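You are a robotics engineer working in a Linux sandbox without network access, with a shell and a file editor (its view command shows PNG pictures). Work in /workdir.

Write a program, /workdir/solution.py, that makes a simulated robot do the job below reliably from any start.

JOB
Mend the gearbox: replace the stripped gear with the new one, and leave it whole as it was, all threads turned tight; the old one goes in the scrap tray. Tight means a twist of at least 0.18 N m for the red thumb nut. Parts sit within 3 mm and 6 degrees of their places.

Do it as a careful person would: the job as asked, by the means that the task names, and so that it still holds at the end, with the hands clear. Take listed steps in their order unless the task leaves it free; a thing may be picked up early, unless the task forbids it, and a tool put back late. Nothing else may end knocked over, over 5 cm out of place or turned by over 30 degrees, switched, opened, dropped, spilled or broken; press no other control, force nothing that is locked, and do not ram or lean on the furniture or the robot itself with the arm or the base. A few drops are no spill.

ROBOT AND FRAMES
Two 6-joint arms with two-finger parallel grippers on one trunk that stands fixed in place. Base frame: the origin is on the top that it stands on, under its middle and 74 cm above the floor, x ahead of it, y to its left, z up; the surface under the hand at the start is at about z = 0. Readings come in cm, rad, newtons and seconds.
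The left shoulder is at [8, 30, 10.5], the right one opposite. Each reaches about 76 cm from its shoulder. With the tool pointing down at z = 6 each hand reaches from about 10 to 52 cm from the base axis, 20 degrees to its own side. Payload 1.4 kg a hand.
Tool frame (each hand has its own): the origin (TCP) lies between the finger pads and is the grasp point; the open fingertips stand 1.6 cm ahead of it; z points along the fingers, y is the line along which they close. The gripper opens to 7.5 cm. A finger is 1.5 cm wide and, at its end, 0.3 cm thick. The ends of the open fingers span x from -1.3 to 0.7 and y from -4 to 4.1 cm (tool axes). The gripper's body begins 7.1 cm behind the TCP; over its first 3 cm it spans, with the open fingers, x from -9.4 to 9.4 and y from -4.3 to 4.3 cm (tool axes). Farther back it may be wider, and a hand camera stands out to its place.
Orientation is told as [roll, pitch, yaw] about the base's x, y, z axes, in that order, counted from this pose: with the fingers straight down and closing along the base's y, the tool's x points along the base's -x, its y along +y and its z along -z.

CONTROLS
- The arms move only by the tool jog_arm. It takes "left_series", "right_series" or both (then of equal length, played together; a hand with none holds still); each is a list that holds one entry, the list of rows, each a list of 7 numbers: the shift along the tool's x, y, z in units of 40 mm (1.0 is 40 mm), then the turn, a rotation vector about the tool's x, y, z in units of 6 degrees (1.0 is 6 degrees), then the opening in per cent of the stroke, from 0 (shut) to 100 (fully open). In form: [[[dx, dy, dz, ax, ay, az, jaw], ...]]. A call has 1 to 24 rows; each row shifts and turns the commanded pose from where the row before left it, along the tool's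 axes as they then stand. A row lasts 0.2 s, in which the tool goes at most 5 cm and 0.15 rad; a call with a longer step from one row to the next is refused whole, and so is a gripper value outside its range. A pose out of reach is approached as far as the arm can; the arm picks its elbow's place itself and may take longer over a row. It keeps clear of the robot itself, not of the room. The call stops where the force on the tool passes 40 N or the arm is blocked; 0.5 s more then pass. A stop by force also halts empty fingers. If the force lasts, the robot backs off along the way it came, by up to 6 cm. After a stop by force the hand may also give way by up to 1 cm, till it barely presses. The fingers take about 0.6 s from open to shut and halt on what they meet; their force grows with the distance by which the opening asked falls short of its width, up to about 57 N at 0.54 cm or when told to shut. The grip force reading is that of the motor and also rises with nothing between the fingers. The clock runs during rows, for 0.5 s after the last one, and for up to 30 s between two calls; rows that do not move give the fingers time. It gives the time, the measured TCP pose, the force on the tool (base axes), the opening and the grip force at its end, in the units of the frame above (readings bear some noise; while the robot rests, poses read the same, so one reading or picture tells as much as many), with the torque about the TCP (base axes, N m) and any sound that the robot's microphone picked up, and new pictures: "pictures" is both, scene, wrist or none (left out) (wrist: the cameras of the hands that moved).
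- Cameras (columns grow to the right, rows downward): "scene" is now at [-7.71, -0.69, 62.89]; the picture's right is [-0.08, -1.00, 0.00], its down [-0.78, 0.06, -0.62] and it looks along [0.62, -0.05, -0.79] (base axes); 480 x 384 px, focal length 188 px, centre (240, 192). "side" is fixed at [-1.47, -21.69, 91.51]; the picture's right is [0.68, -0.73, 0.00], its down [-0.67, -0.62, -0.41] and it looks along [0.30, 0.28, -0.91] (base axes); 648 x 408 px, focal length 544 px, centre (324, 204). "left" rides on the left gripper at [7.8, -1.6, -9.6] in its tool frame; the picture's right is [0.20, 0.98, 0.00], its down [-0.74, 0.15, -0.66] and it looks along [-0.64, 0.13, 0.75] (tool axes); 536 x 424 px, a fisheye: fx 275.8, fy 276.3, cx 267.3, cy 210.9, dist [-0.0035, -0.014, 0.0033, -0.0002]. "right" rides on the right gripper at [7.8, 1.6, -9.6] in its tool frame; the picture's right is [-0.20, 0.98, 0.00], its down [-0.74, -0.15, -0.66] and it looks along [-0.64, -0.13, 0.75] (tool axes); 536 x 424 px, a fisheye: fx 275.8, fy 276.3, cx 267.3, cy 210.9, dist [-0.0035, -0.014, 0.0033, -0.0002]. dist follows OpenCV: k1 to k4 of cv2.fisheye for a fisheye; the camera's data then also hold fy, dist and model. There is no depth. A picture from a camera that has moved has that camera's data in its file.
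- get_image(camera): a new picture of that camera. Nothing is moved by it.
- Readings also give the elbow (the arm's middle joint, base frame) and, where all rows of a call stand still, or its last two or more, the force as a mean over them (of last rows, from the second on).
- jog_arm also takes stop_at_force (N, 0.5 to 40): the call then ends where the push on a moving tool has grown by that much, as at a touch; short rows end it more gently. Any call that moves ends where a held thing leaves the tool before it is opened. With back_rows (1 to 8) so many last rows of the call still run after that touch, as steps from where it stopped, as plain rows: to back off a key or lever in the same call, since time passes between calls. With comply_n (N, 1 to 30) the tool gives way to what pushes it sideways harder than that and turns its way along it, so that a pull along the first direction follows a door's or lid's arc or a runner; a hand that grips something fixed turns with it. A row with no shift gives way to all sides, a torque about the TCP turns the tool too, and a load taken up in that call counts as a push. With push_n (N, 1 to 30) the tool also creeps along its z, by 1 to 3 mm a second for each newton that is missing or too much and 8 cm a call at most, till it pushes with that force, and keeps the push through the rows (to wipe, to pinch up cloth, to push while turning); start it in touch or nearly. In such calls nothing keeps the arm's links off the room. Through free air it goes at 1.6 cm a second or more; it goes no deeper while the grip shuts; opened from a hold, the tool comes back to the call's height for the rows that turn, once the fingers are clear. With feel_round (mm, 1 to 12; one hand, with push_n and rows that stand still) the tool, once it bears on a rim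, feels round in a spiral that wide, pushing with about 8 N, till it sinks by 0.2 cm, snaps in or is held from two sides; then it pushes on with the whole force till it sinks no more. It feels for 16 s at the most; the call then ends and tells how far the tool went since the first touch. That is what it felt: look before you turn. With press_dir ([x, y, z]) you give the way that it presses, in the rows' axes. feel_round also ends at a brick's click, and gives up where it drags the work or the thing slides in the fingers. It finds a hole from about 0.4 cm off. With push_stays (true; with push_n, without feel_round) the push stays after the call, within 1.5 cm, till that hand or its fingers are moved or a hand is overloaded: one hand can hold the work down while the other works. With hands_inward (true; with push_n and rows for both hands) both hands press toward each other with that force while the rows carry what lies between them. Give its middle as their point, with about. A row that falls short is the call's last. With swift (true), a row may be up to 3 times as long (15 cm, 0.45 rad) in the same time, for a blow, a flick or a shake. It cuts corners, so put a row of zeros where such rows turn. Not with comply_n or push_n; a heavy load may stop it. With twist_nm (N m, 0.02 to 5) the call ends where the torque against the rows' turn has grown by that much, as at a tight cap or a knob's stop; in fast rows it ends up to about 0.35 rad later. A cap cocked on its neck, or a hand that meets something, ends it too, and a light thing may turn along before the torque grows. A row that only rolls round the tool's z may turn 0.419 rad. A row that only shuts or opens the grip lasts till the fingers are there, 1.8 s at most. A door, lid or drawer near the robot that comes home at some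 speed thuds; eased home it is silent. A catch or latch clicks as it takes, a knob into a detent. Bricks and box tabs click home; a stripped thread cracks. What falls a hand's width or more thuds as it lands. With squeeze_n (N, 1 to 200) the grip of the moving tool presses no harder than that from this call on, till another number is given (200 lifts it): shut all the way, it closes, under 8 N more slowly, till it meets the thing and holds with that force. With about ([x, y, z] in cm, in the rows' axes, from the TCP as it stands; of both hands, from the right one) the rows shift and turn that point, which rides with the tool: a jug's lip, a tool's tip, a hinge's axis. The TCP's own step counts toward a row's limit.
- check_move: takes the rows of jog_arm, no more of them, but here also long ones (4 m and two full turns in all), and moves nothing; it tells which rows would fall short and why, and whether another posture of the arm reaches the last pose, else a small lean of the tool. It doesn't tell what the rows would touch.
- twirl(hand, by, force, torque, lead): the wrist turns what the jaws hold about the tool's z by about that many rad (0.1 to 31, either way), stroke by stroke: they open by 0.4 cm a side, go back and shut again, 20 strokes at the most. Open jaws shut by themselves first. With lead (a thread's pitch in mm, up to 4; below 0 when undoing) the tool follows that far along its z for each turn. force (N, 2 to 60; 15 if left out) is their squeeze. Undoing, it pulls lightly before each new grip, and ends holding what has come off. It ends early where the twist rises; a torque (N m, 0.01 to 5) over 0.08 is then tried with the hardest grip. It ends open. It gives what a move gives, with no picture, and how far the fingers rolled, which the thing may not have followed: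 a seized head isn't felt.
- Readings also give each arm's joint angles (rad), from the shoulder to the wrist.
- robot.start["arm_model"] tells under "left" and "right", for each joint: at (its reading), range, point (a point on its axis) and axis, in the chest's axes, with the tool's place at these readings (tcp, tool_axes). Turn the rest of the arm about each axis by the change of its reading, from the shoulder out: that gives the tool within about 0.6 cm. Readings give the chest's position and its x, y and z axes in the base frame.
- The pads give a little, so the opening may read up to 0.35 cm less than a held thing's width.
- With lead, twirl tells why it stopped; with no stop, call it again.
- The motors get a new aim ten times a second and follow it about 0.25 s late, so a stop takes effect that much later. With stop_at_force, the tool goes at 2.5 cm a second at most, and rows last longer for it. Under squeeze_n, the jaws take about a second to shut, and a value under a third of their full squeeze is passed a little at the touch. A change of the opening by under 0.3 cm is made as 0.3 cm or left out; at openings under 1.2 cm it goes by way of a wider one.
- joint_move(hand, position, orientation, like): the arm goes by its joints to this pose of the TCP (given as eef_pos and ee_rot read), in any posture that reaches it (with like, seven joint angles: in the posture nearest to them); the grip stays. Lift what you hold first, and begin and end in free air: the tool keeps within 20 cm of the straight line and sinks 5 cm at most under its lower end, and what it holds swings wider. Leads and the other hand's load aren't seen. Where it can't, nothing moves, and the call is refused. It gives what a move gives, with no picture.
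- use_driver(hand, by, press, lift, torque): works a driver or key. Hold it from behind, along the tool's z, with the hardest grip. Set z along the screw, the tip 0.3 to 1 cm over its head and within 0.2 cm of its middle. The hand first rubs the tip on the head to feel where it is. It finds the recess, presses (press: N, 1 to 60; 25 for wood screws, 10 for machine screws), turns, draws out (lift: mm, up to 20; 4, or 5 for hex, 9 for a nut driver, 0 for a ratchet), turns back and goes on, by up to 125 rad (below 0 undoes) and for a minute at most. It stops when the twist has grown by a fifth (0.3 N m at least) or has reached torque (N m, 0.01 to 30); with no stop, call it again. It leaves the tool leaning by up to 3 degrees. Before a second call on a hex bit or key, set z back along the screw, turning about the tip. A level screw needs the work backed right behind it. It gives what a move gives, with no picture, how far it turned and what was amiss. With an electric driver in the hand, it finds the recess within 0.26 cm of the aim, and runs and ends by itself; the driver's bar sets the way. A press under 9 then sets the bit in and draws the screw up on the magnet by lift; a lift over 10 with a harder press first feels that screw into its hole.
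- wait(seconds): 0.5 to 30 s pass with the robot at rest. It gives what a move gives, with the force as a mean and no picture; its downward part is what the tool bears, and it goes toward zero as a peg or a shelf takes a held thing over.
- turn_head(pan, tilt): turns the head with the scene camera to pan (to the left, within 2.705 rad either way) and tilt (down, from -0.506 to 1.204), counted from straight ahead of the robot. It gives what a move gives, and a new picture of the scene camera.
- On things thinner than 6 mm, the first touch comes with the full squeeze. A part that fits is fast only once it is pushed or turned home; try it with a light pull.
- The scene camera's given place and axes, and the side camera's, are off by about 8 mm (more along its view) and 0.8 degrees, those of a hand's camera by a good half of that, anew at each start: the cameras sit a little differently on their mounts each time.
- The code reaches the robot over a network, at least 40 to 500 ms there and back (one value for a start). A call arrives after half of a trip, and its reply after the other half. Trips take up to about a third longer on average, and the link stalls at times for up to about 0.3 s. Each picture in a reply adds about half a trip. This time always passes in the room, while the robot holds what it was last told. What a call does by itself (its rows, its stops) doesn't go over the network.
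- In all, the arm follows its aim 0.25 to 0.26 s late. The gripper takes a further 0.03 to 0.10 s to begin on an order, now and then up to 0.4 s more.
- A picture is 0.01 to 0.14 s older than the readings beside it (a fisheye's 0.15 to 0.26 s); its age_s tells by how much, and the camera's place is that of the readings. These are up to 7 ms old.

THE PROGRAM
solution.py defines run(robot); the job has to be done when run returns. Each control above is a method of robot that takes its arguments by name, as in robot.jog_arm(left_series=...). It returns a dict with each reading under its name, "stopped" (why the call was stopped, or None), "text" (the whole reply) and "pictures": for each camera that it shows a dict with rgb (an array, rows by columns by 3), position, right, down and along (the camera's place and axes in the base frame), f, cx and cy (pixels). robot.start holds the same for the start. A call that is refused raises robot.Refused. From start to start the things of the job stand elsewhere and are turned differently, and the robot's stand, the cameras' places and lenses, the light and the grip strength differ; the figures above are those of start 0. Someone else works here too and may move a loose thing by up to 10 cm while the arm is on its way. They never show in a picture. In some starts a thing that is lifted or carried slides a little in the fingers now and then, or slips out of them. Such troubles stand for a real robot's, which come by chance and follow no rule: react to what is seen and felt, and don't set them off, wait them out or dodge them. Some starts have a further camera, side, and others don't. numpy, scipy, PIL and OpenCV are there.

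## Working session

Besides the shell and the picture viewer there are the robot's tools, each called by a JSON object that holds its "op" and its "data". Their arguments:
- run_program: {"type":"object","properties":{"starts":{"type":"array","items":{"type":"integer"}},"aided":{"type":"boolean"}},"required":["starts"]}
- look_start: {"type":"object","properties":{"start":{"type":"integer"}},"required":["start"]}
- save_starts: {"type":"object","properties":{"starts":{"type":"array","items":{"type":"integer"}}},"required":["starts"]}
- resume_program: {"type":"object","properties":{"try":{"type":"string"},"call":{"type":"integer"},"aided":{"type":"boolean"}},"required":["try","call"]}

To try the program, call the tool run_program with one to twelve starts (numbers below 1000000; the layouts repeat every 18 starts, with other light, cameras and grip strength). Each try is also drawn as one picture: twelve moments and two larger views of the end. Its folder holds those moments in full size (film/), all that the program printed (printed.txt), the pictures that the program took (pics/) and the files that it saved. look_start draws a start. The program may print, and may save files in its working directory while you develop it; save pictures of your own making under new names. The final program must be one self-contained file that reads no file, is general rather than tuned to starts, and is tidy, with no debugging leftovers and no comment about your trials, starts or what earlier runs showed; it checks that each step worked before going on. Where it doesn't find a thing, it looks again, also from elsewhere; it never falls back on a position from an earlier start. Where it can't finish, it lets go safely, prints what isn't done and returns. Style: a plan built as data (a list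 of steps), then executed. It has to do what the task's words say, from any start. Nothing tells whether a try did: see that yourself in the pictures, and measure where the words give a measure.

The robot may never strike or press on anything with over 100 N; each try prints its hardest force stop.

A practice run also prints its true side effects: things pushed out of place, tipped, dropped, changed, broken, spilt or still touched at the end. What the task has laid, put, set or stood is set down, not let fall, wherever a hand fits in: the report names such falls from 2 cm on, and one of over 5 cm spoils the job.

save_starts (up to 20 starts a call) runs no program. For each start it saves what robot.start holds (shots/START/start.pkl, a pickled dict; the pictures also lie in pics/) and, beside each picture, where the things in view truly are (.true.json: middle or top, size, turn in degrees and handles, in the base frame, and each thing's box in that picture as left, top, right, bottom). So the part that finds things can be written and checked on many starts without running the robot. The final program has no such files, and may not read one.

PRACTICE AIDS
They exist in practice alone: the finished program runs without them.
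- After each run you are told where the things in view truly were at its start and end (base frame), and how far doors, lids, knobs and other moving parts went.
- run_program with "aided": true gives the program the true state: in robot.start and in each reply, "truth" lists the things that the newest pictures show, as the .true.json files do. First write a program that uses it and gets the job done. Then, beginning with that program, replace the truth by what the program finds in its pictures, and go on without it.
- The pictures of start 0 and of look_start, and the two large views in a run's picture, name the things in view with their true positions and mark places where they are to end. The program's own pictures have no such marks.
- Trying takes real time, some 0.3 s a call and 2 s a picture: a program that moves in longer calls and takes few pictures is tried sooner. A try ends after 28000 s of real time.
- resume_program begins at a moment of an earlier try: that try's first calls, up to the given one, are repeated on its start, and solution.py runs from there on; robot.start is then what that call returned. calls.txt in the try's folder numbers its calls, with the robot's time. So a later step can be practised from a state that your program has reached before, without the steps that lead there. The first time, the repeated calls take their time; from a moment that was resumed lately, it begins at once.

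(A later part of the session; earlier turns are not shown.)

{"op": "run_program", "data": {"starts": [0,1,2,4,5,6,7,8,9,10,16,17], "aided": true}}

```text
start 0: the program ran to its end; ended at 2261 s after 1171 calls; force stops 0; side effects: none; picture: runs/014_start0/film.png
truly, at the start (base frame, cm): gearbox case middle [20.2, 0.3, 3.2], turned -89.0 degrees; small gear middle [20.1, 5.1, 3.9], turned -89.0 degrees; large gear middle [20.3, -3.4, 3.9], turned -89.0 degrees; new gear middle [26.1, -26.0, 1.6], turned -102.0 degrees; gearbox cover middle [20.2, 0.3, 6.4], turned -89.0 degrees; red thumb nut middle [20.0, 8.7, 6.4], turned -89.0 degrees; red thumb nut middle [20.5, -8.1, 6.4], turned -89.0 degrees; stripped gear middle [20.4, 1.5, 3.9], turned -80.0 degrees; scrap tray top [29.7, 20.9, 0.4], turned -113.0 degrees; scrap tray middle [29.7, 20.9, 1.6], turned -113.0 degrees; blue spares tray middle [27.8, -33.0, 0.5], turned -110.0 degrees; green plug middle [26.0, 43.2, 0.7], turned 180.0 degrees; blue plug middle [20.7, 43.4, 0.7], turned -180.0 degrees; gearbox leaflet middle [56.7, -5.5, 13.3], turned -94.0 degrees; shirt basket middle [34.0, -63.2, 4.0], turned 180.0 degrees; teal club t-shirt middle [33.1, -64.2, 3.9], its own corners (two of the hem, then the upper outer ends) [[41.2, -64.7, 0.6], [33.6, -66.5, 0.5], [31.5, -54.4, 0.5], [39.2, -71.5, 0.7]], the middle of its top edge [23.9, -58.9, 0.6], 17% lying open
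truly, at the end (base frame, cm): gearbox case middle [20.3, 0.2, 3.2], turned -89.0 degrees; small gear middle [20.2, 5.0, 3.9], turned -95.0 degrees; large gear middle [20.3, -3.5, 3.9], turned -92.0 degrees; new gear middle [20.2, 1.4, 3.9], turned -60.0 degrees; gearbox cover middle [20.2, 0.3, 6.3], turned -90.0 degrees; red thumb nut middle [20.2, 8.6, 6.4], turned 112.0 degrees; red thumb nut middle [20.3, -8.2, 6.4], turned -83.0 degrees; stripped gear middle [29.9, 21.4, 1.6], turned 14.0 degrees; scrap tray top [29.7, 20.9, 0.4], turned -113.0 degrees; blue spares tray middle [27.8, -33.0, 0.5], turned -110.0 degrees; scrap tray middle [29.7, 20.9, 1.6], turned -113.0 degrees; green plug middle [26.0, 43.2, 0.7], turned 180.0 degrees; blue plug middle [20.7, 43.4, 0.7], turned -180.0 degrees; teal club t-shirt middle [33.1, -64.2, 3.9], its own corners (two of the hem, then the upper outer ends) [[41.2, -64.7, 0.6], [33.6, -66.5, 0.5], [31.5, -54.4, 0.5], [39.2, -71.5, 0.7]], the middle of its top edge [23.9, -58.9, 0.6], 17% lying open; shirt basket middle [34.0, -63.2, 4.0], turned 180.0 degrees; gearbox leaflet middle [56.7, -5.5, 13.3], turned -94.0 degrees
fit the new gear - the new gear does not go down onto its seat
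The gearbox is mended.

start 1: the program ran to its end; ended at 1533 s after 901 calls; force stops 0; side effects: none; picture: runs/014_start1/film.png
truly, at the start (base frame, cm): gearbox case middle [21.0, -3.2, 3.2], turned -86.0 degrees; small gear middle [20.7, 1.6, 3.9], turned -86.0 degrees; large gear middle [21.3, -6.9, 3.9], turned -86.0 degrees; new gear middle [26.2, -25.4, 1.6], turned -78.0 degrees; gearbox cover middle [21.0, -3.2, 6.4], turned -86.0 degrees; red thumb nut middle [20.5, 5.2, 6.4], turned -86.0 degrees; red thumb nut middle [21.6, -11.6, 6.4], turned -86.0 degrees; stripped gear middle [21.1, -2.0, 3.9], turned -78.0 degrees; scrap tray top [24.0, 23.1, 0.4], turned -101.0 degrees; blue spares tray middle [30.6, -31.1, 0.5], turned -86.0 degrees; scrap tray middle [24.0, 23.1, 1.6], turned -101.0 degrees; green plug middle [26.0, 43.2, 0.7], turned 180.0 degrees; blue plug middle [20.7, 43.4, 0.7], turned -180.0 degrees; yellow plug middle [15.5, 43.2, 0.7], turned 180.0 degrees; gearbox leaflet middle [56.4, 1.7, 13.3], turned -99.0 degrees; shirt basket middle [34.0, -63.2, 4.0], turned 180.0 degrees
truly, at the end (base frame, cm): gearbox case middle [20.9, -3.1, 3.2], turned -88.0 degrees; small gear middle [20.7, 1.7, 3.9], turned -81.0 degrees; large gear middle [21.0, -6.8, 3.9], turned -81.0 degrees; new gear middle [20.8, -2.0, 3.9], turned -55.0 degrees; gearbox cover middle [20.9, -3.0, 6.4], turned -88.0 degrees; red thumb nut middle [20.6, 5.3, 6.7], turned -94.0 degrees; red thumb nut middle [21.1, -11.5, 6.4], turned 18.0 degrees; stripped gear middle [24.1, 23.5, 1.6], turned -5.0 degrees; scrap tray top [24.0, 23.1, 0.4], turned -101.0 degrees; blue spares tray middle [30.6, -31.1, 0.5], turned -86.0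 degrees; scrap tray middle [24.0, 23.1, 1.6], turned -101.0 degrees; green plug middle [26.0, 43.2, 0.7], turned 180.0 degrees; blue plug middle [20.7, 43.4, 0.7], turned -180.0 degrees; yellow plug middle [15.5, 43.2, 0.7], turned 180.0 degrees; teal club t-shirt middle [33.1, -64.2, 3.9], its own corners (two of the hem, then the upper outer ends) [[41.2, -64.7, 0.6], [33.6, -66.5, 0.5], [31.5, -54.4, 0.5], [39.2, -71.5, 0.7]], the middle of its top edge [23.9, -58.9, 0.6], 17% lying open; shirt basket middle [34.0, -63.2, 4.0], turned 180.0 degrees
tighten the left nut - the left nut does not get tight
tighten the left nut - the left nut is tight but not down on the cover
tighten the left nut - the left nut does not get tight
tighten the left nut - the left nut does not get tight
tighten the left nut - the left nut does not get tight
tighten the left nut - the left nut does not get tight
Stopped: the left nut does not get tight. Not done: tighten the left nut; take the hands clear.

start 2: the program ran to its end; ended at 2669 s after 1405 calls; force stops 0; side effects: none; picture: runs/014_start2/film.png
truly, at the start (base frame, cm): gearbox case middle [25.5, -2.4, 3.2], turned -102.0 degrees; small gear middle [26.5, 2.3, 3.9], turned -102.0 degrees; large gear middle [24.7, -6.0, 3.9], turned -102.0 degrees; new gear middle [25.5, -29.0, 1.6], turned -82.0 degrees; gearbox cover middle [25.5, -2.4, 6.4], turned -102.0 degrees; red thumb nut middle [27.3, 5.8, 6.4], turned -102.0 degrees; red thumb nut middle [23.6, -10.6, 6.4], turned -102.0 degrees; stripped gear middle [25.8, -1.3, 3.9], turned -94.0 degrees; scrap tray top [28.5, 22.1, 0.4], turned -55.0 degrees; blue spares tray middle [29.5, -35.0, 0.5], turned -90.0 degrees; scrap tray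 middle [28.5, 22.1, 1.6], turned -55.0 degrees; green plug middle [26.0, 43.2, 0.7], turned 180.0 degrees; gearbox leaflet middle [55.2, -12.7, 13.3], turned -82.0 degrees; blue plug middle [20.7, 43.4, 0.7], turned -180.0 degrees; shirt basket middle [34.0, -63.2, 4.0], turned 180.0 degrees; teal club t-shirt middle [33.1, -64.2, 3.9], its own corners (two of the hem, then the upper outer ends) [[41.2, -64.7, 0.6], [33.6, -66.5, 0.5], [31.5, -54.4, 0.5], [39.2, -71.5, 0.7]], the middle of its top edge [23.9, -58.9, 0.6], 17% lying open
truly, at the end (base frame, cm): gearbox case middle [25.4, -2.4, 3.2], turned -102.0 degrees; small gear middle [26.5, 2.2, 3.9], turned -127.0 degrees; large gear middle [24.7, -6.1, 3.9], turned -101.0 degrees; new gear middle [25.7, -1.3, 3.9], turned -76.0 degrees; gearbox cover middle [25.5, -2.4, 6.4], turned -103.0 degrees; red thumb nut middle [17.3, 16.2, 0.7], turned 113.0 degrees; red thumb nut middle [23.7, -10.7, 6.6], turned -65.0 degrees; stripped gear middle [28.3, 22.1, 1.6], turned -123.0 degrees; scrap tray top [28.5, 22.1, 0.4], turned -55.0 degrees; blue spares tray middle [29.5, -34.7, 0.5], turned -89.0 degrees; scrap tray middle [28.5, 22.1, 1.6], turned -55.0 degrees; green plug middle [26.0, 43.2, 0.7], turned 180.0 degrees; blue plug middle [20.7, 43.4, 0.7], turned -180.0 degrees; gearbox leaflet middle [55.2, -12.7, 13.3], turned -82.0 degrees; shirt basket middle [34.0, -63.2, 4.0], turned 180.0 degrees; teal club t-shirt middle [33.1, -64.2, 3.9], its own corners (two of the hem, then the upper outer ends) [[41.2, -64.7, 0.6], [33.6, -66.5, 0.5], [31.5, -54.4, 0.5], [39.2, -71.5, 0.7]], the middle of its top edge [23.9, -58.9, 0.6], 17% lying open
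fit the new gear - the new gear does not go down onto its seat
fit the cover - the cover is not on its seat
fit the cover - the fingers do not get down beside the cover
tighten the right nut - the right nut does not get tight
tighten the right nut - the right nut does not get tight
tighten the right nut - the right nut does not get tight
tighten the right nut - the right nut does not get tight
tighten the right nut - the right nut does not get tight
tighten the right nut - the right nut does not get tight
Stopped: the right nut does not get tight. Not done: tighten the right nut; screw the left nut on; tighten the left nut; take the hands clear.

start 4: the program ran to its end; ended at 1480 s after 709 calls; force stops 0; side effects: none; picture: runs/014_start4/film.png
truly, at the start (base frame, cm): gearbox case middle [23.7, -2.3, 3.2], turned -147.0 degrees; small gear middle [27.7, 0.4, 3.9], turned -147.0 degrees; large gear middle [20.6, -4.3, 3.9], turned -147.0 degrees; new gear middle [26.6, -27.4, 1.6], turned -91.0 degrees; gearbox cover middle [23.7, -2.3, 6.4], turned -147.0 degrees; red thumb nut middle [30.7, 2.4, 6.4], turned -147.0 degrees; red thumb nut middle [16.7, -6.9, 6.4], turned -147.0 degrees; stripped gear middle [24.8, -1.7, 3.9], turned -138.0 degrees; scrap tray top [26.4, 18.9, 0.4], turned -100.0 degrees; blue spares tray middle [29.6, -33.9, 0.5], turned -99.0 degrees; scrap tray middle [26.4, 18.9, 1.6], turned -100.0 degrees; green plug middle [26.0, 43.2, 0.7], turned 180.0 degrees; gearbox leaflet middle [55.0, -9.9, 13.3], turned -96.0 degrees; blue plug middle [20.7, 43.4, 0.7], turned -180.0 degrees; shirt basket middle [34.0, -63.2, 4.0], turned 180.0 degrees; teal club t-shirt middle [33.1, -64.2, 3.9], its own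 corners (two of the hem, then the upper outer ends) [[41.2, -64.7, 0.6], [33.6, -66.5, 0.5], [31.5, -54.4, 0.5], [39.2, -71.5, 0.7]], the middle of its top edge [23.9, -58.9, 0.6], 17% lying open
truly, at the end (base frame, cm): gearbox case middle [23.7, -2.2, 3.2], turned -146.0 degrees; small gear middle [27.7, 0.5, 3.9], turned -144.0 degrees; large gear middle [20.6, -4.3, 3.9], turned -145.0 degrees; new gear middle [24.7, -1.6, 3.9], turned -109.0 degrees; gearbox cover middle [23.6, -2.1, 6.3], turned -146.0 degrees; red thumb nut middle [30.7, 2.5, 6.4], turned -155.0 degrees; red thumb nut middle [16.7, -6.9, 6.4], turned -49.0 degrees; stripped gear middle [26.3, 18.7, 1.6], turned -139.0 degrees; scrap tray top [26.4, 18.9, 0.4], turned -100.0 degrees; blue spares tray middle [29.6, -33.9, 0.5], turned -99.0 degrees; scrap tray middle [26.4, 18.9, 1.6], turned -100.0 degrees; green plug middle [26.0, 43.2, 0.7], turned 180.0 degrees; blue plug middle [20.7, 43.4, 0.7], turned -180.0 degrees; teal club t-shirt middle [33.1, -64.2, 3.9], its own corners (two of the hem, then the upper outer ends) [[41.2, -64.7, 0.6], [33.6, -66.5, 0.5], [31.5, -54.4, 0.5], [39.2, -71.5, 0.7]], the middle of its top edge [23.9, -58.9, 0.6], 17% lying open; shirt basket middle [34.0, -63.2, 4.0], turned 180.0 degrees; gearbox leaflet middle [55.0, -9.9, 13.3], turned -96.0 degrees
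tighten the left nut - the left nut does not get tight
The gearbox is mended.

start 5: the program ran to its end; ended at 1887 s after 1075 calls; force stops 0; side effects: none; picture: runs/014_start5/film.png
truly, at the start (base frame, cm): gearbox case middle [30.6, 0.4, 3.2], turned -115.0 degrees; small gear middle [32.6, 4.7, 3.9], turned -115.0 degrees; large gear middle [29.0, -3.0, 3.9], turned -115.0 degrees; new gear middle [26.1, -20.0, 1.6], turned -83.0 degrees; gearbox cover middle [30.6, 0.4, 6.4], turned -115.0 degrees; red thumb nut middle [34.1, 8.0, 6.4], turned -115.0 degrees; red thumb nut middle [27.0, -7.3, 6.4], turned -115.0 degrees; stripped gear middle [31.2, 1.4, 3.9], turned -107.0 degrees; scrap tray top [28.3, 24.3, 0.4], turned -115.0 degrees; blue spares tray middle [30.0, -26.2, 0.5], turned -92.0 degrees; scrap tray middle [28.3, 24.3, 1.6], turned -115.0 degrees; green plug middle [26.0, 48.2, 0.7], turned 180.0 degrees; blue plug middle [20.7, 48.4, 0.7], turned -180.0 degrees; shirt basket middle [34.0, -58.2, 4.0], turned 180.0 degrees; teal club t-shirt middle [33.1, -59.2, 3.9], its own corners (two of the hem, then the upper outer ends) [[41.2, -59.7, 0.6], [33.6, -61.5, 0.5], [31.5, -49.4, 0.5], [39.2, -66.5, 0.7]], the middle of its top edge [23.9, -53.9, 0.6], 17% lying open; yellow plug middle [15.5, 48.2, 0.7], turned 180.0 degrees
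truly, at the end (base frame, cm): gearbox case middle [30.7, 0.1, 3.2], turned -112.0 degrees; small gear middle [32.5, 4.5, 3.9], turned -112.0 degrees; large gear middle [29.3, -3.3, 3.9], turned -112.0 degrees; new gear middle [31.1, 1.2, 3.9], turned -71.0 degrees; gearbox cover middle [30.7, 0.2, 6.3], turned -112.0 degrees; red thumb nut middle [33.8, 7.9, 6.4], turned -101.0 degrees; red thumb nut middle [27.5, -7.7, 6.4], turned -134.0 degrees; stripped gear middle [28.3, 24.5, 1.6], turned -122.0 degrees; scrap tray top [28.3, 24.3, 0.4], turned -115.0 degrees; scrap tray middle [28.3, 24.3, 1.6], turned -115.0 degrees; blue spares tray middle [30.0, -26.2, 0.5], turned -92.0 degrees; green plug middle [26.0, 48.2, 0.7], turned 180.0 degrees; teal club t-shirt middle [33.1, -59.2, 3.9], its own corners (two of the hem, then the upper outer ends) [[41.2, -59.7, 0.6], [33.6, -61.5, 0.5], [31.5, -49.4, 0.5], [39.2, -66.5, 0.7]], the middle of its top edge [23.9, -53.9, 0.6], 17% lying open; shirt basket middle [34.0, -58.2, 4.0], turned 180.0 degrees; gearbox leaflet middle [55.6, -0.4, 13.3], turned -94.0 degrees
lift the cover off - the left hand was stopped in row 10 (left hand): the held thing left the tool; the commanded pose is now the measured one
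lift the cover off - the cover does not stay where it is seen
lift the cover off - the cover is not where it was
lift the cover off - the cover does not stay where it is seen
lift the cover off - the cover is not where it was
fit the cover - the gearbox is not where it was
screw the right nut on - the right nut is not where it was
screw the right nut on - the right nut has not taken the thread
screw the right nut on - the right nut has not taken the thread
screw the right nut on - the right nut has not taken the thread
screw the right nut on - the right nut has not taken the thread
The gearbox is mended.

start 6: the program ran to its end; ended at 1415 s after 694 calls; force stops 0; side effects: none; picture: runs/014_start6/film.png
truly, at the start (base frame, cm): gearbox case middle [15.8, -5.4, 3.2], turned -116.0 degrees; small gear middle [17.9, -1.1, 3.9], turned -116.0 degrees; large gear middle [14.2, -8.8, 3.9], turned -116.0 degrees; new gear middle [22.9, -28.9, 1.6], turned -81.0 degrees; gearbox cover middle [15.8, -5.4, 6.4], turned -116.0 degrees; red thumb nut middle [19.4, 2.1, 6.4], turned -116.0 degrees; red thumb nut middle [12.1, -13.0, 6.4], turned -116.0 degrees; stripped gear middle [16.4, -4.4, 3.9], turned -108.0 degrees; scrap tray top [28.4, 18.7, 0.4], turned -122.0 degrees; blue spares tray middle [27.0, -34.9, 0.5], turned -89.0 degrees; scrap tray middle [28.4, 18.7, 1.6], turned -122.0 degrees; green plug middle [26.0, 43.2, 0.7], turned 180.0 degrees; blue plug middle [20.7, 43.4, 0.7], turned -180.0 degrees; gearbox leaflet middle [54.1, 4.6, 13.3], turned -105.0 degrees; yellow plug middle [15.5, 43.2, 0.7], turned 180.0 degrees; shirt basket middle [34.0, -63.2, 4.0], turned 180.0 degrees
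truly, at the end (base frame, cm): gearbox case middle [16.0, -5.6, 3.2], turned -114.0 degrees; small gear middle [17.9, -1.2, 3.9], turned -105.0 degrees; large gear middle [14.5, -9.0, 3.9], turned -109.0 degrees; new gear middle [16.5, -4.5, 3.9], turned -12.0 degrees; gearbox cover middle [16.0, -5.6, 6.3], turned -113.0 degrees; red thumb nut middle [19.4, 2.1, 6.4], turned -18.0 degrees; red thumb nut middle [12.6, -13.3, 6.4], turned -30.0 degrees; stripped gear middle [28.0, 18.9, 1.6], turned -118.0 degrees; scrap tray top [28.4, 18.7, 0.4], turned -122.0 degrees; blue spares tray middle [27.0, -34.9, 0.5], turned -89.0 degrees; scrap tray middle [28.4, 18.7, 1.6], turned -122.0 degrees; green plug middle [26.0, 43.2, 0.7], turned 180.0 degrees; blue plug middle [20.7, 43.4, 0.7], turned -180.0 degrees; yellow plug middle [15.5, 43.2, 0.7], turned 180.0 degrees; teal club t-shirt middle [33.1, -64.2, 3.9], its own corners (two of the hem, then the upper outer ends) [[41.2, -64.7, 0.6], [33.6, -66.5, 0.5], [31.5, -54.4, 0.5], [39.2, -71.5, 0.7]], the middle of its top edge [23.9, -58.9, 0.6], 17% lying open; shirt basket middle [34.0, -63.2, 4.0], turned 180.0 degrees
screw the right nut on - the right nut has not taken the thread
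The gearbox is mended.

start 7: the program ran to its end; ended at 1479 s after 764 calls; force stops 0; side effects: none; picture: runs/014_start7/film.png
truly, at the start (base frame, cm): gearbox case middle [21.0, -4.6, 3.2], turned -115.0 degrees; small gear middle [23.0, -0.2, 3.9], turned -115.0 degrees; large gear middle [19.5, -7.9, 3.9], turned -115.0 degrees; new gear middle [23.1, -25.5, 1.6], turned -79.0 degrees; gearbox cover middle [21.0, -4.6, 6.4], turned -115.0 degrees; red thumb nut middle [24.6, 3.0, 6.4], turned -115.0 degrees; red thumb nut middle [17.5, -12.2, 6.4], turned -115.0 degrees; stripped gear middle [21.6, -3.6, 3.9], turned -107.0 degrees; scrap tray top [27.4, 19.6, 0.4], turned -101.0 degrees; blue spares tray middle [27.3, -31.3, 0.5], turned -87.0 degrees; scrap tray middle [27.4, 19.6, 1.6], turned -101.0 degrees; green plug middle [26.0, 43.2, 0.7], turned 180.0 degrees; blue plug middle [20.7, 43.4, 0.7], turned -180.0 degrees; gearbox leaflet middle [55.2, 5.3, 13.3], turned -90.0 degrees; yellow plug middle [15.5, 43.2, 0.7], turned 180.0 degrees; shirt basket middle [34.0, -63.2, 4.0], turned 180.0 degrees
truly, at the end (base frame, cm): gearbox case middle [20.8, -4.6, 3.2], turned -116.0 degrees; small gear middle [22.9, -0.3, 3.9], turned -116.0 degrees; large gear middle [19.2, -7.9, 3.9], turned -116.0 degrees; new gear middle [21.3, -3.6, 3.9], turned -59.0 degrees; gearbox cover middle [20.8, -4.7, 6.3], turned -116.0 degrees; red thumb nut middle [24.5, 2.9, 6.4], turned 104.0 degrees; red thumb nut middle [17.2, -12.2, 6.4], turned -16.0 degrees; stripped gear middle [27.7, 20.1, 1.6], turned -135.0 degrees; scrap tray top [27.4, 19.6, 0.4], turned -101.0 degrees; blue spares tray middle [27.3, -31.3, 0.5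], turned -87.0 degrees; scrap tray middle [27.4, 19.6, 1.6], turned -101.0 degrees; green plug middle [26.0, 43.2, 0.7], turned 180.0 degrees; blue plug middle [20.7, 43.4, 0.7], turned -180.0 degrees; yellow plug middle [15.5, 43.2, 0.7], turned 180.0 degrees; shirt basket middle [34.0, -63.2, 4.0], turned 180.0 degrees; teal club t-shirt middle [33.1, -64.2, 3.9], its own corners (two of the hem, then the upper outer ends) [[41.2, -64.7, 0.6], [33.6, -66.5, 0.5], [31.5, -54.4, 0.5], [39.2, -71.5, 0.7]], the middle of its top edge [23.9, -58.9, 0.6], 17% lying open
tighten the left nut - the left nut does not get tight
tighten the left nut - the left nut does not get tight
tighten the left nut - the left nut does not get tight
The gearbox is mended.

start 8: the program ran to its end; ended at 1912 s after 919 calls; force stops 0; side effects: none; picture: runs/014_start8/film.png
truly, at the start (base frame, cm): gearbox case middle [33.3, -4.0, 3.2], turned -82.0 degrees; small gear middle [32.7, 0.8, 3.9], turned -82.0 degrees; large gear middle [33.8, -7.6, 3.9], turned -82.0 degrees; new gear middle [23.6, -28.9, 1.6], turned -86.0 degrees; gearbox cover middle [33.3, -4.0, 6.4], turned -82.0 degrees; red thumb nut middle [32.2, 4.3, 6.4], turned -82.0 degrees; red thumb nut middle [34.4, -12.3, 6.4], turned -82.0 degrees; stripped gear middle [33.3, -2.8, 3.9], turned -74.0 degrees; scrap tray top [27.9, 17.8, 0.4], turned -96.0 degrees; blue spares tray middle [27.1, -35.2, 0.5], turned -94.0 degrees; scrap tray middle [27.9, 17.8, 1.6], turned -96.0 degrees; green plug middle [26.0, 43.2, 0.7], turned 180.0 degrees; blue plug middle [20.7, 43.4, 0.7], turned -180.0 degrees; gearbox leaflet middle [53.2, -3.9, 13.3], turned -89.0 degrees; shirt basket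 middle [34.0, -63.2, 4.0], turned 180.0 degrees; teal club t-shirt middle [33.1, -64.2, 3.9], its own corners (two of the hem, then the upper outer ends) [[41.2, -64.7, 0.6], [33.6, -66.5, 0.5], [31.5, -54.4, 0.5], [39.2, -71.5, 0.7]], the middle of its top edge [23.9, -58.9, 0.6], 17% lying open
truly, at the end (base frame, cm): gearbox case middle [33.3, -4.1, 3.2], turned -82.0 degrees; small gear middle [32.7, 0.6, 3.9], turned -82.0 degrees; large gear middle [33.8, -7.7, 3.9], turned -82.0 degrees; new gear middle [33.2, -3.0, 3.9], turned -43.0 degrees; gearbox cover middle [33.4, -4.2, 6.4], turned -82.0 degrees; red thumb nut middle [32.2, 4.2, 6.5], turned -21.0 degrees; red thumb nut middle [34.5, -12.4, 6.7], turned -148.0 degrees; stripped gear middle [27.7, 17.4, 1.6], turned 3.0 degrees; scrap tray top [27.9, 17.8, 0.4], turned -96.0 degrees; blue spares tray middle [27.1, -35.2, 0.5], turned -94.0 degrees; scrap tray middle [27.9, 17.8, 1.6], turned -96.0 degrees; green plug middle [26.0, 43.2, 0.7], turned 180.0 degrees; blue plug middle [20.7, 43.4, 0.7], turned -180.0 degrees; shirt basket middle [34.0, -63.2, 4.0], turned 180.0 degrees; teal club t-shirt middle [33.1, -64.2, 3.9], its own corners (two of the hem, then the upper outer ends) [[41.2, -64.7, 0.6], [33.6, -66.5, 0.5], [31.5, -54.4, 0.5], [39.2, -71.5, 0.7]], the middle of its top edge [23.9, -58.9, 0.6], 17% lying open; gearbox leaflet middle [53.2, -3.9, 13.3], turned -89.0 degrees
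undo the right nut - the right hand was stopped in row 16 (right hand): the held thing left the tool; the commanded pose is now the measured one
undo the right nut - the right hand was stopped in row 17 (right hand): the held thing left the tool; the commanded pose is now the measured one
undo the right nut - the right hand was stopped in row 15 (right hand): the held thing left the tool; the commanded pose is now the measured one
undo the right nut - the right hand was stopped in row 14 (right hand): the held thing left the tool; the commanded pose is now the measured one
tighten the right nut - the right nut does not get tight
tighten the left nut - the left nut does not get tight
tighten the left nut - the left nut does not get tight
tighten the left nut - the left nut does not get tight
tighten the left nut - the left nut does not get tight
tighten the left nut - the left nut does not get tight
tighten the left nut - the left nut does not get tight
Stopped: the left nut does not get tight. Not done: tighten the left nut; take the hands clear.

start 9: the program ran to its end; ended at 1532 s after 724 calls; force stops 0; side effects: none; picture: runs/014_start9/film.png
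truly, at the start (base frame, cm): gearbox case middle [19.2, -4.1, 3.2], turned -111.0 degrees; small gear middle [20.9, 0.4, 3.9], turned -111.0 degrees; large gear middle [17.9, -7.6, 3.9], turned -111.0 degrees; new gear middle [25.8, -27.3, 1.6], turned -81.0 degrees; gearbox cover middle [19.2, -4.1, 6.4], turned -111.0 degrees; red thumb nut middle [22.2, 3.8, 6.4], turned -111.0 degrees; red thumb nut middle [16.2, -11.9, 6.4], turned -111.0 degrees; stripped gear middle [19.7, -3.0, 3.9], turned -103.0 degrees; scrap tray top [29.2, 16.9, 0.4], turned -90.0 degrees; blue spares tray middle [29.9, -33.2, 0.5], turned -89.0 degrees; scrap tray middle [29.2, 16.9, 1.6], turned -90.0 degrees; green plug middle [26.0, 43.2, 0.7], turned 180.0 degrees; blue plug middle [20.7, 43.4, 0.7], turned -180.0 degrees; yellow plug middle [15.5, 43.2, 0.7], turned 180.0 degrees; gearbox leaflet middle [57.2, 0.3, 13.3], turned -93.0 degrees; shirt basket middle [34.0, -63.2, 4.0], turned 180.0 degrees
truly, at the end (base frame, cm): gearbox case middle [18.8, -4.0, 3.2], turned -113.0 degrees; small gear middle [20.6, 0.4, 3.9], turned -118.0 degrees; large gear middle [17.4, -7.5, 3.9], turned -114.0 degrees; new gear middle [19.2, -3.0, 3.9], turned -50.0 degrees; gearbox cover middle [18.7, -4.1, 6.3], turned -113.0 degrees; red thumb nut middle [22.0, 3.7, 6.4], turned -107.0 degrees; red thumb nut middle [15.5, -11.8, 6.4], turned -8.0 degrees; stripped gear middle [29.4, 17.2, 1.6], turned -143.0 degrees; scrap tray top [29.2, 16.9, 0.4], turned -90.0 degrees; blue spares tray middle [29.9, -33.2, 0.5], turned -89.0 degrees; green plug middle [26.0, 43.2, 0.7], turned 180.0 degrees; scrap tray middle [29.2, 16.9, 1.6], turned -90.0 degrees; blue plug middle [20.7,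 43.4, 0.7], turned -180.0 degrees; yellow plug middle [15.5, 43.2, 0.7], turned 180.0 degrees; teal club t-shirt middle [33.1, -64.2, 3.9], its own corners (two of the hem, then the upper outer ends) [[41.2, -64.7, 0.6], [33.6, -66.5, 0.5], [31.5, -54.4, 0.5], [39.2, -71.5, 0.7]], the middle of its top edge [23.9, -58.9, 0.6], 17% lying open; shirt basket middle [34.0, -63.2, 4.0], turned 180.0 degrees
lift the cover off - the right hand was stopped in row 10 (right hand): the held thing left the tool; the commanded pose is now the measured one
lift the cover off - the right hand was stopped in row 10 (right hand): the held thing left the tool; the commanded pose is now the measured one
screw the left nut on - the left nut is not where it was
The gearbox is mended.

start 10: the program ran to its end; ended at 1581 s after 783 calls; force stops 0; side effects: none; picture: runs/014_start10/film.png
truly, at the start (base frame, cm): gearbox case middle [28.5, -3.9, 3.2], turned -108.0 degrees; small gear middle [30.0, 0.6, 3.9], turned -108.0 degrees; large gear middle [27.4, -7.4, 3.9], turned -108.0 degrees; new gear middle [24.5, -29.7, 1.6], turned -78.0 degrees; gearbox cover middle [28.5, -3.9, 6.4], turned -108.0 degrees; red thumb nut middle [31.2, 4.1, 6.4], turned -108.0 degrees; red thumb nut middle [25.9, -11.9, 6.4], turned -108.0 degrees; stripped gear middle [29.0, -2.9, 3.9], turned -100.0 degrees; scrap tray top [23.6, 21.1, 0.4], turned -72.0 degrees; blue spares tray middle [28.9, -35.4, 0.5], turned -86.0 degrees; scrap tray middle [23.6, 21.1, 1.6], turned -72.0 degrees; green plug middle [26.0, 43.2, 0.7], turned 180.0 degrees; blue plug middle [20.7, 43.4, 0.7], turned -180.0 degrees; gearbox leaflet middle [52.1, 4.7, 13.3], turned -95.0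 degrees; shirt basket middle [34.0, -63.2, 4.0], turned 180.0 degrees; teal club t-shirt middle [33.1, -64.2, 3.9], its own corners (two of the hem, then the upper outer ends) [[41.2, -64.7, 0.6], [33.6, -66.5, 0.5], [31.5, -54.4, 0.5], [39.2, -71.5, 0.7]], the middle of its top edge [23.9, -58.9, 0.6], 17% lying open
truly, at the end (base frame, cm): gearbox case middle [28.5, -3.9, 3.2], turned -108.0 degrees; small gear middle [30.0, 0.6, 3.9], turned -108.0 degrees; large gear middle [27.4, -7.4, 3.9], turned -108.0 degrees; new gear middle [28.9, -2.8, 3.9], turned -52.0 degrees; gearbox cover middle [28.5, -4.0, 6.4], turned -108.0 degrees; red thumb nut middle [31.2, 4.1, 6.4], turned -105.0 degrees; red thumb nut middle [25.9, -11.9, 6.4], turned 25.0 degrees; stripped gear middle [23.6, 21.3, 1.6], turned -140.0 degrees; scrap tray top [23.6, 21.1, 0.4], turned -72.0 degrees; blue spares tray middle [28.9, -35.4, 0.5], turned -86.0 degrees; scrap tray middle [23.6, 21.1, 1.6], turned -72.0 degrees; green plug middle [26.0, 43.2, 0.7], turned 180.0 degrees; blue plug middle [20.7, 43.4, 0.7], turned -180.0 degrees; shirt basket middle [34.0, -63.2, 4.0], turned 180.0 degrees; teal club t-shirt middle [33.1, -64.2, 3.9], its own corners (two of the hem, then the upper outer ends) [[41.2, -64.7, 0.6], [33.6, -66.5, 0.5], [31.5, -54.4, 0.5], [39.2, -71.5, 0.7]], the middle of its top edge [23.9, -58.9, 0.6], 17% lying open; gearbox leaflet middle [52.1, 4.7, 13.3], turned -95.0 degrees
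tighten the right nut - the right nut does not get tight
tighten the right nut - the right nut does not get tight
tighten the right nut - the right nut does not get tight
The gearbox is mended.

start 16: the program ran to its end; ended at 1132 s after 496 calls; force stops 0; side effects: none; picture: runs/014_start16/film.png
truly, at the start (base frame, cm): gearbox case middle [12.4, -7.7, 3.2], turned -94.0 degrees; small gear middle [12.7, -2.9, 3.9], turned -94.0 degrees; large gear middle [12.2, -11.4, 3.9], turned -94.0 degrees; new gear middle [24.6, -28.1, 1.6], turned -78.0 degrees; gearbox cover middle [12.4, -7.7, 6.4], turned -94.0 degrees; red thumb nut middle [13.0, 0.7, 6.4], turned -94.0 degrees; red thumb nut middle [11.9, -16.1, 6.4], turned -94.0 degrees; stripped gear middle [12.6, -6.5, 3.9], turned -85.0 degrees; scrap tray top [25.8, 17.1, 0.4], turned -101.0 degrees; blue spares tray middle [29.1, -33.8, 0.5], turned -86.0 degrees; scrap tray middle [25.8, 17.1, 1.6], turned -101.0 degrees; green plug middle [26.0, 43.2, 0.7], turned 180.0 degrees; blue plug middle [20.7, 43.4, 0.7], turned -180.0 degrees; gearbox leaflet middle [55.5, 7.1, 13.3], turned -107.0 degrees; shirt basket middle [34.0, -63.2, 4.0], turned 180.0 degrees; teal club t-shirt middle [33.1, -64.2, 3.9], its own corners (two of the hem, then the upper outer ends) [[41.2, -64.7, 0.6], [33.6, -66.5, 0.5], [31.5, -54.4, 0.5], [39.2, -71.5, 0.7]], the middle of its top edge [23.9, -58.9, 0.6], 17% lying open
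truly, at the end (base frame, cm): gearbox case middle [12.4, -7.7, 3.2], turned -94.0 degrees; small gear middle [12.7, -3.0, 3.9], turned -94.0 degrees; large gear middle [12.1, -11.4, 3.9], turned -94.0 degrees; new gear middle [24.6, -28.1, 1.6], turned -78.0 degrees; gearbox cover middle [28.2, -8.4, 1.2], turned -90.0 degrees; red thumb nut middle [12.6, 10.3, 0.7], turned -96.0 degrees; red thumb nut middle [34.1, -26.0, 1.1], turned -78.0 degrees; stripped gear middle [12.6, -6.6, 3.9], turned -86.0 degrees; scrap tray top [25.8, 17.1, 0.4], turned -101.0 degrees; blue spares tray middle [29.1, -33.8, 0.5], turned -86.0 degrees; scrap tray middle [25.8, 17.1, 1.6], turned -101.0 degrees; green plug middle [26.0, 43.2, 0.7], turned 180.0 degrees; blue plug middle [20.7, 43.4, 0.7], turned -180.0 degrees; teal club t-shirt middle [33.1, -64.2, 3.9], its own corners (two of the hem, then the upper outer ends) [[41.2, -64.7, 0.6], [33.6, -66.5, 0.5], [31.5, -54.4, 0.5], [39.2, -71.5, 0.7]], the middle of its top edge [23.9, -58.9, 0.6], 17% lying open; shirt basket middle [34.0, -63.2, 4.0], turned 180.0 degrees; gearbox leaflet middle [55.5, 7.1, 13.3], turned -107.0 degrees
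find the stripped gear - the gearbox does not stay where it is seen
find the stripped gear - the gearbox does not stay where it is seen
find the stripped gear - the gearbox does not stay where it is seen
find the stripped gear - the gearbox does not stay where it is seen
find the stripped gear - the gearbox does not stay where it is seen
find the stripped gear - the gearbox does not stay where it is seen
Stopped: the gearbox does not stay where it is seen. Not done: find the stripped gear; put the stripped gear in the scrap tray; fit the new gear; fit the cover; screw the right nut on; tighten the right nut; screw the left nut on; tighten the left nut; take the hands clear.

start 17: the program ran to its end; ended at 1629 s after 863 calls; force stops 0; side effects: none; picture: runs/014_start17/film.png
truly, at the start (base frame, cm): gearbox case middle [20.3, -3.0, 3.2], turned -32.0 degrees; small gear middle [16.3, -0.4, 3.9], turned -32.0 degrees; large gear middle [23.5, -4.9, 3.9], turned -32.0 degrees; new gear middle [26.7, -23.3, 1.6], turned -84.0 degrees; gearbox cover middle [20.3, -3.0, 6.4], turned -32.0 degrees; red thumb nut middle [13.2, 1.5, 6.4], turned -32.0 degrees; red thumb nut middle [27.4, -7.4, 6.4], turned -32.0 degrees; stripped gear middle [19.4, -2.2, 3.9], turned -24.0 degrees; scrap tray top [28.9, 19.1, 0.4], turned -95.0 degrees; blue spares tray middle [30.4, -29.4, 0.5], turned -92.0 degrees; scrap tray middle [28.9, 19.1, 1.6], turned -95.0 degrees; green plug middle [26.0, 43.2, 0.7], turned 180.0 degrees; blue plug middle [20.7, 43.4, 0.7], turned -180.0 degrees; gearbox leaflet middle [56.3, -0.2, 13.3], turned -92.0 degrees; shirt basket middle [34.0, -63.2, 4.0], turned 180.0 degrees; teal club t-shirt middle [33.1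, -64.2, 3.9], its own corners (two of the hem, then the upper outer ends) [[41.2, -64.7, 0.6], [33.6, -66.5, 0.5], [31.5, -54.4, 0.5], [39.2, -71.5, 0.7]], the middle of its top edge [23.9, -58.9, 0.6], 17% lying open
truly, at the end (base frame, cm): gearbox case middle [20.3, -2.9, 3.2], turned -33.0 degrees; small gear middle [16.3, -0.3, 3.9], turned -32.0 degrees; large gear middle [23.4, -4.9, 3.9], turned -32.0 degrees; new gear middle [19.3, -2.3, 3.9], turned -9.0 degrees; gearbox cover middle [20.4, -2.9, 6.4], turned -33.0 degrees; red thumb nut middle [15.6, 14.8, 0.7], turned -111.0 degrees; red thumb nut middle [27.4, -7.4, 6.4], turned -123.0 degrees; stripped gear middle [29.1, 19.0, 1.6], turned 33.0 degrees; scrap tray top [28.9, 19.1, 0.4], turned -95.0 degrees; blue spares tray middle [30.4, -29.4, 0.5], turned -92.0 degrees; scrap tray middle [28.9, 19.1, 1.6], turned -95.0 degrees; green plug middle [26.0, 43.2, 0.7], turned 180.0 degrees; blue plug middle [20.7, 43.4, 0.7], turned -180.0 degrees; teal club t-shirt middle [33.1, -64.2, 3.9], its own corners (two of the hem, then the upper outer ends) [[41.2, -64.7, 0.6], [33.6, -66.5, 0.5], [31.5, -54.4, 0.5], [39.2, -71.5, 0.7]], the middle of its top edge [23.9, -58.9, 0.6], 17% lying open; shirt basket middle [34.0, -63.2, 4.0], turned 180.0 degrees; gearbox leaflet middle [56.3, -0.2, 13.3], turned -92.0 degrees
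fit the new gear - the new gear does not go down onto its seat
tighten the right nut - the right nut does not get tight
tighten the right nut - the right nut does not get tight
tighten the right nut - the right nut does not get tight
tighten the right nut - the right nut does not get tight
tighten the right nut - the right nut does not get tight
tighten the right nut - the right nut does not get tight
Stopped: the right nut does not get tight. Not done: tighten the right nut; screw the left nut on; tighten the left nut; take the hands clear.
```

```bash
cd /workdir; for s in 1 2 8 17; do echo "-- $s"; grep -E "run down|STOP|twist|stroke" runs/014_start$s/notes.txt | cut -c1-75 | head -32 | tail -14; done
```

```text
-- 1
[670] stroke 6.30 -0.04 [0.50 0.00 0.60]
[690] twist 0.79 0.03 True [[red thumb [20.50 5.20 6.90] 86.00 0] [red thum
[698] twist 0.80 0.01 True [[red thumb [20.50 5.20 6.90] 86.00 0] [red thum
[706] twist 0.79 0.07 True [[red thumb [20.50 5.20 6.90] 86.00 0] [red thum
[714] twist 0.78 0.06 True [[red thumb [20.50 5.20 6.90] 86.00 0] [red thum
[733] STOP left stopped in row 5 (left hand): the torque grew by the amount
[733] twist 0.06 -0.03 True [[red thumb [20.60 5.20 6.90] -93.00 0] [red th
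[754] twist 0.79 0.05 True [[red thumb [20.60 5.20 6.90] -96.00 0] [red thu
[762] twist 0.79 0.01 True [[red thumb [20.60 5.20 6.90] -96.00 0] [red thu
[767] twist 0.79 0.04 True [[red thumb [20.60 5.20 6.90] -96.00 0] [red thu
[775] twist 0.79 0.00 True [[red thumb [20.60 5.20 6.90] -96.00 0] [red thu
[795] twist 0.80 0.08 True [[red thumb [20.60 5.20 6.80] 83.00 0] [red thum
[803] twist 0.80 -0.02 True [[red thumb [20.60 5.20 6.80] 83.00 0] [red thu
[811] twist 0.79 0.02 True [[red thumb [20.60 5.20 6.80] 83.00 0] [red thum
-- 2
[1273] twist 0.79 0.03 True [[red thumb [17.30 16.20 0.70] 113.00 0] [red t
[1278] twist 0.79 0.06 True [[red thumb [17.30 16.20 0.70] 113.00 0] [red t
[1295] twist 0.79 -0.01 True [[red thumb [17.30 16.20 0.70] 113.00 0] [red 
[1303] twist 0.80 0.06 True [[red thumb [17.30 16.20 0.70] 113.00 0] [red t
[1311] twist 0.79 -0.01 True [[red thumb [17.30 16.20 0.70] 113.00 0] [red 
[1317] twist 0.80 0.07 True [[red thumb [17.30 16.20 0.70] 113.00 0] [red t
[1336] twist 0.79 0.04 True [[red thumb [17.30 16.20 0.70] 113.00 0] [red t
[1344] twist 0.78 0.05 True [[red thumb [17.30 16.20 0.70] 113.00 0] [red t
[1352] twist 0.79 0.00 True [[red thumb [17.30 16.20 0.70] 113.00 0] [red t
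[1360] twist 0.79 0.06 True [[red thumb [17.30 16.20 0.70] 113.00 0] [red t
[1380] twist 0.80 0.02 True [[red thumb [17.30 16.20 0.70] 113.00 0] [red t
[1388] twist 0.79 0.00 True [[red thumb [17.30 16.20 0.70] 113.00 0] [red t
[1395] twist 0.78 0.01 True [[red thumb [17.30 16.20 0.70] 113.00 0] [red t
[1403] twist 0.79 0.04 True [[red thumb [17.30 16.20 0.70] 113.00 0] [red t
-- 8
[645] stroke 6.19 0.04 [2.60 -0.30 1.70]
[652] stroke 6.13 0.00 [0.50 -0.30 0.20]
[658] STOP left stopped in row 7 (left hand): the torque grew by the amount
[658] stroke 6.07 -0.03 [0.30 0.50 2.20]
[676] twist 0.79 0.05 True [[red thumb [32.20 4.20 6.80] -18.00 0] [red thu
[684] twist 0.80 0.08 True [[red thumb [32.20 4.20 6.80] -18.00 0] [red thu
[692] twist 0.79 0.00 True [[red thumb [32.20 4.20 6.80] -18.00 0] [red thu
[700] twist 0.78 0.03 True [[red thumb [32.20 4.20 6.80] -18.00 0] [red thu
[720] twist 0.78 0.03 True [[red thumb [32.20 4.20 6.80] 161.00 0] [red thu
[728] twist 0.79 0.01 True [[red thumb [32.20 4.20 6.80] 161.00 0] [red thu
[736] twist 0.79 0.04 True [[red thumb [32.20 4.20 6.80] 161.00 0] [red thu
[744] twist 0.80 0.00 True [[red thumb [32.20 4.20 6.80] 161.00 0] [red thu
[762] twist 0.78 0.08 True [[red thumb [32.20 4.20 6.70] -20.00 0] [red thu
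[770] twist 0.80 0.04 True [[red thumb [32.20 4.20 6.70] -20.00 0] [red thu
-- 17
[730] twist 0.79 0.02 True [[red thumb [15.60 14.80 0.70] -111.00 0] [red t
[736] twist 0.79 0.03 True [[red thumb [15.60 14.80 0.70] -111.00 0] [red t
[756] twist 0.79 0.03 True [[red thumb [15.60 14.80 0.70] -111.00 0] [red t
[762] twist 0.79 0.05 True [[red thumb [15.60 14.80 0.70] -111.00 0] [red t
[770] twist 0.79 -0.05 True [[red thumb [15.60 14.80 0.70] -111.00 0] [red 
[778] twist 0.79 0.06 True [[red thumb [15.60 14.80 0.70] -111.00 0] [red t
[796] twist 0.78 0.00 True [[red thumb [15.60 14.80 0.70] -111.00 0] [red t
[804] twist 0.77 0.05 True [[red thumb [15.60 14.80 0.70] -111.00 0] [red t
[812] twist 0.79 0.04 True [[red thumb [15.60 14.80 0.70] -111.00 0] [red t
[820] twist 0.78 0.07 True [[red thumb [15.60 14.80 0.70] -111.00 0] [red t
[840] twist 0.79 0.05 True [[red thumb [15.60 14.80 0.70] -111.00 0] [red t
[846] twist 0.79 0.06 True [[red thumb [15.60 14.80 0.70] -111.00 0] [red t
[853] twist 0.77 0.05 True [[red thumb [15.60 14.80 0.70] -111.00 0] [red t
[861] twist 0.77 0.00 True [[red thumb [15.60 14.80 0.70] -111.00 0] [red t
```

```bash
cd /workdir; for s in 0 2 17; do echo "-- $s"; awk '/== fit the new gear/{f=1} /== fit the cover/{f=0} f' runs/014_start$s/notes.txt | grep -E "teeth|press|TROUBLE|seated|line up|watch" | sed -E 's/\[[-0-9. ]+\] \[[-0-9. ]+\] e/e/' | cut -c1-110 | awk '!/press/ || (++n%4==1)' | head -14; done; for s in 1 4 5 6 7 8 9 10; do grep -E "teeth" runs/014_start$s/notes.txt; awk '/== fit the new gear/{f=1} /== fit the cover/{f=0} f' runs/014_start$s/notes.txt | grep -c press; done
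```

```text
-- 0
[313] watch new gear 62 0.61 78 0.87 e[0.13 -0.25 -0.02] tilt1
[313] teeth [0.41 -5.12] 0.67 0.64
[324] watch new gear 79 0.87 79 0.90 e[0.15 -0.16 0.00] tilt1
[324] line up 0.37 e[0.15 -0.16 0.00] tilt1 e[0.09 -0.17 -0.03] y-0
[335] watch new gear 79 0.90 78 0.87 e[0.07 -0.23 0.02]
[335] line up 0.32 e[0.07 -0.23 0.02] e[0.06 -0.22 0.01] y-0
[340] watch new gear 77 0.89 76 0.87 e[-0.02 -0.06 0.05] tilt1
[340] line up 0.18 e[-0.02 -0.06 0.05] tilt1 e[-0.05 -0.09 -0.01] y-0
[351] watch new gear 75 0.87 75 0.87 e[-0.08 -0.11 -0.01]
[351] line up 0.21 e[-0.08 -0.11 -0.01] e[-0.08 -0.08 -0.04] y-0
[352] press 2.19 [1.80 -0.70 19.50]
[367] watch new gear 78 0.87 77 0.87 e[-0.08 -0.15 0.10]
[367] line up 0.12 e[-0.08 -0.15 0.10] e[-0.07 -0.12 -0.03] y-0
[378] watch new gear 75 0.85 76 0.87 e[-0.01 -0.26 0.12] tilt1
-- 2
[313] watch new gear 66 0.81 63 0.79 e[0.45 -0.15 0.10] tilt1
[313] teeth [0.34 -3.19] 0.72 0.73
[324] watch new gear 69 0.87 67 0.83 e[0.57 -0.07 0.13] tilt1
[324] line up 0.29 e[0.57 -0.07 0.13] tilt1 e[0.62 -0.10 -0.02] y0
[335] watch new gear 69 0.85 69 0.85 e[0.53 -0.19 0.08] tilt1
[335] line up 0.20 e[0.53 -0.19 0.08] tilt1 e[0.63 -0.15 -0.02] y0
[346] watch new gear 70 0.88 68 0.85 e[0.56 -0.15 0.21] tilt2
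[346] line up 0.39 e[0.56 -0.15 0.21] tilt2 e[0.65 -0.12 -0.00] y0
[357] watch new gear 64 0.77 64 0.77 e[0.56 -0.27 0.04] tilt1
[357] line up 0.07 e[0.56 -0.27 0.04] tilt1 e[0.64 -0.23 -0.04] y-0
[358] press 2.26 [2.20 -0.90 18.10]
[373] watch new gear 67 0.81 70 0.88 e[0.53 -0.05 0.15] tilt1
[373] line up 0.28 e[0.53 -0.05 0.15] tilt1 e[0.61 -0.10 -0.04] y0
[384] watch new gear 63 0.77 61 0.77 e[0.62 -0.11 0.19] tilt2
-- 17
[315] watch new gear 63 0.79 58 0.71 e[0.37 -0.88 0.26]
[315] teeth [0.71 -4.65] 0.68 0.70
[326] watch new gear 70 0.84 65 0.81 e[0.48 -0.97 0.26] tilt1
[326] line up 0.17 e[0.48 -0.97 0.26] tilt1 e[0.55 -0.90 0.09] y-1
[337] watch new gear 72 0.87 66 0.83 e[0.48 -0.95 0.27]
[337] line up 0.05 e[0.48 -0.95 0.27] e[0.63 -0.86 0.11] y-1
[338] press 2.27 [-0.30 2.10 22.20]
[353] watch new gear 71 0.90 69 0.85 e[0.45 -0.87 0.26]
[353] line up 0.32 e[0.45 -0.87 0.26] e[0.51 -0.82 0.11] y-0
[364] watch new gear 74 0.90 73 0.90 e[0.39 -0.87 0.28]
[364] line up 0.10 e[0.39 -0.87 0.28] e[0.50 -0.80 0.11] y-0
[365] press 2.28 [0.70 1.10 21.70]
[376] watch new gear 70 0.87 71 0.87 e[0.47 -0.98 0.25]
[376] line up 0.06 e[0.47 -0.98 0.25] e[0.57 -0.86 0.08] y-1
[305] teeth [0.53 0.31] 0.58 0.69
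10
[316] teeth [0.20 5.16] 0.71 0.60
1
[441] teeth [0.28 -2.19] 0.74 0.72
1
[293] teeth [-0.22 -2.98] 0.74 0.47
10
[314] teeth [0.29 0.04] 0.74 0.67
1
[383] teeth [0.78 -7.41] 0.61 0.67
1
[346] teeth [0.47 -3.01] 0.70 0.70
3
[303] teeth [0.49 1.37] 0.73 0.73
1
```

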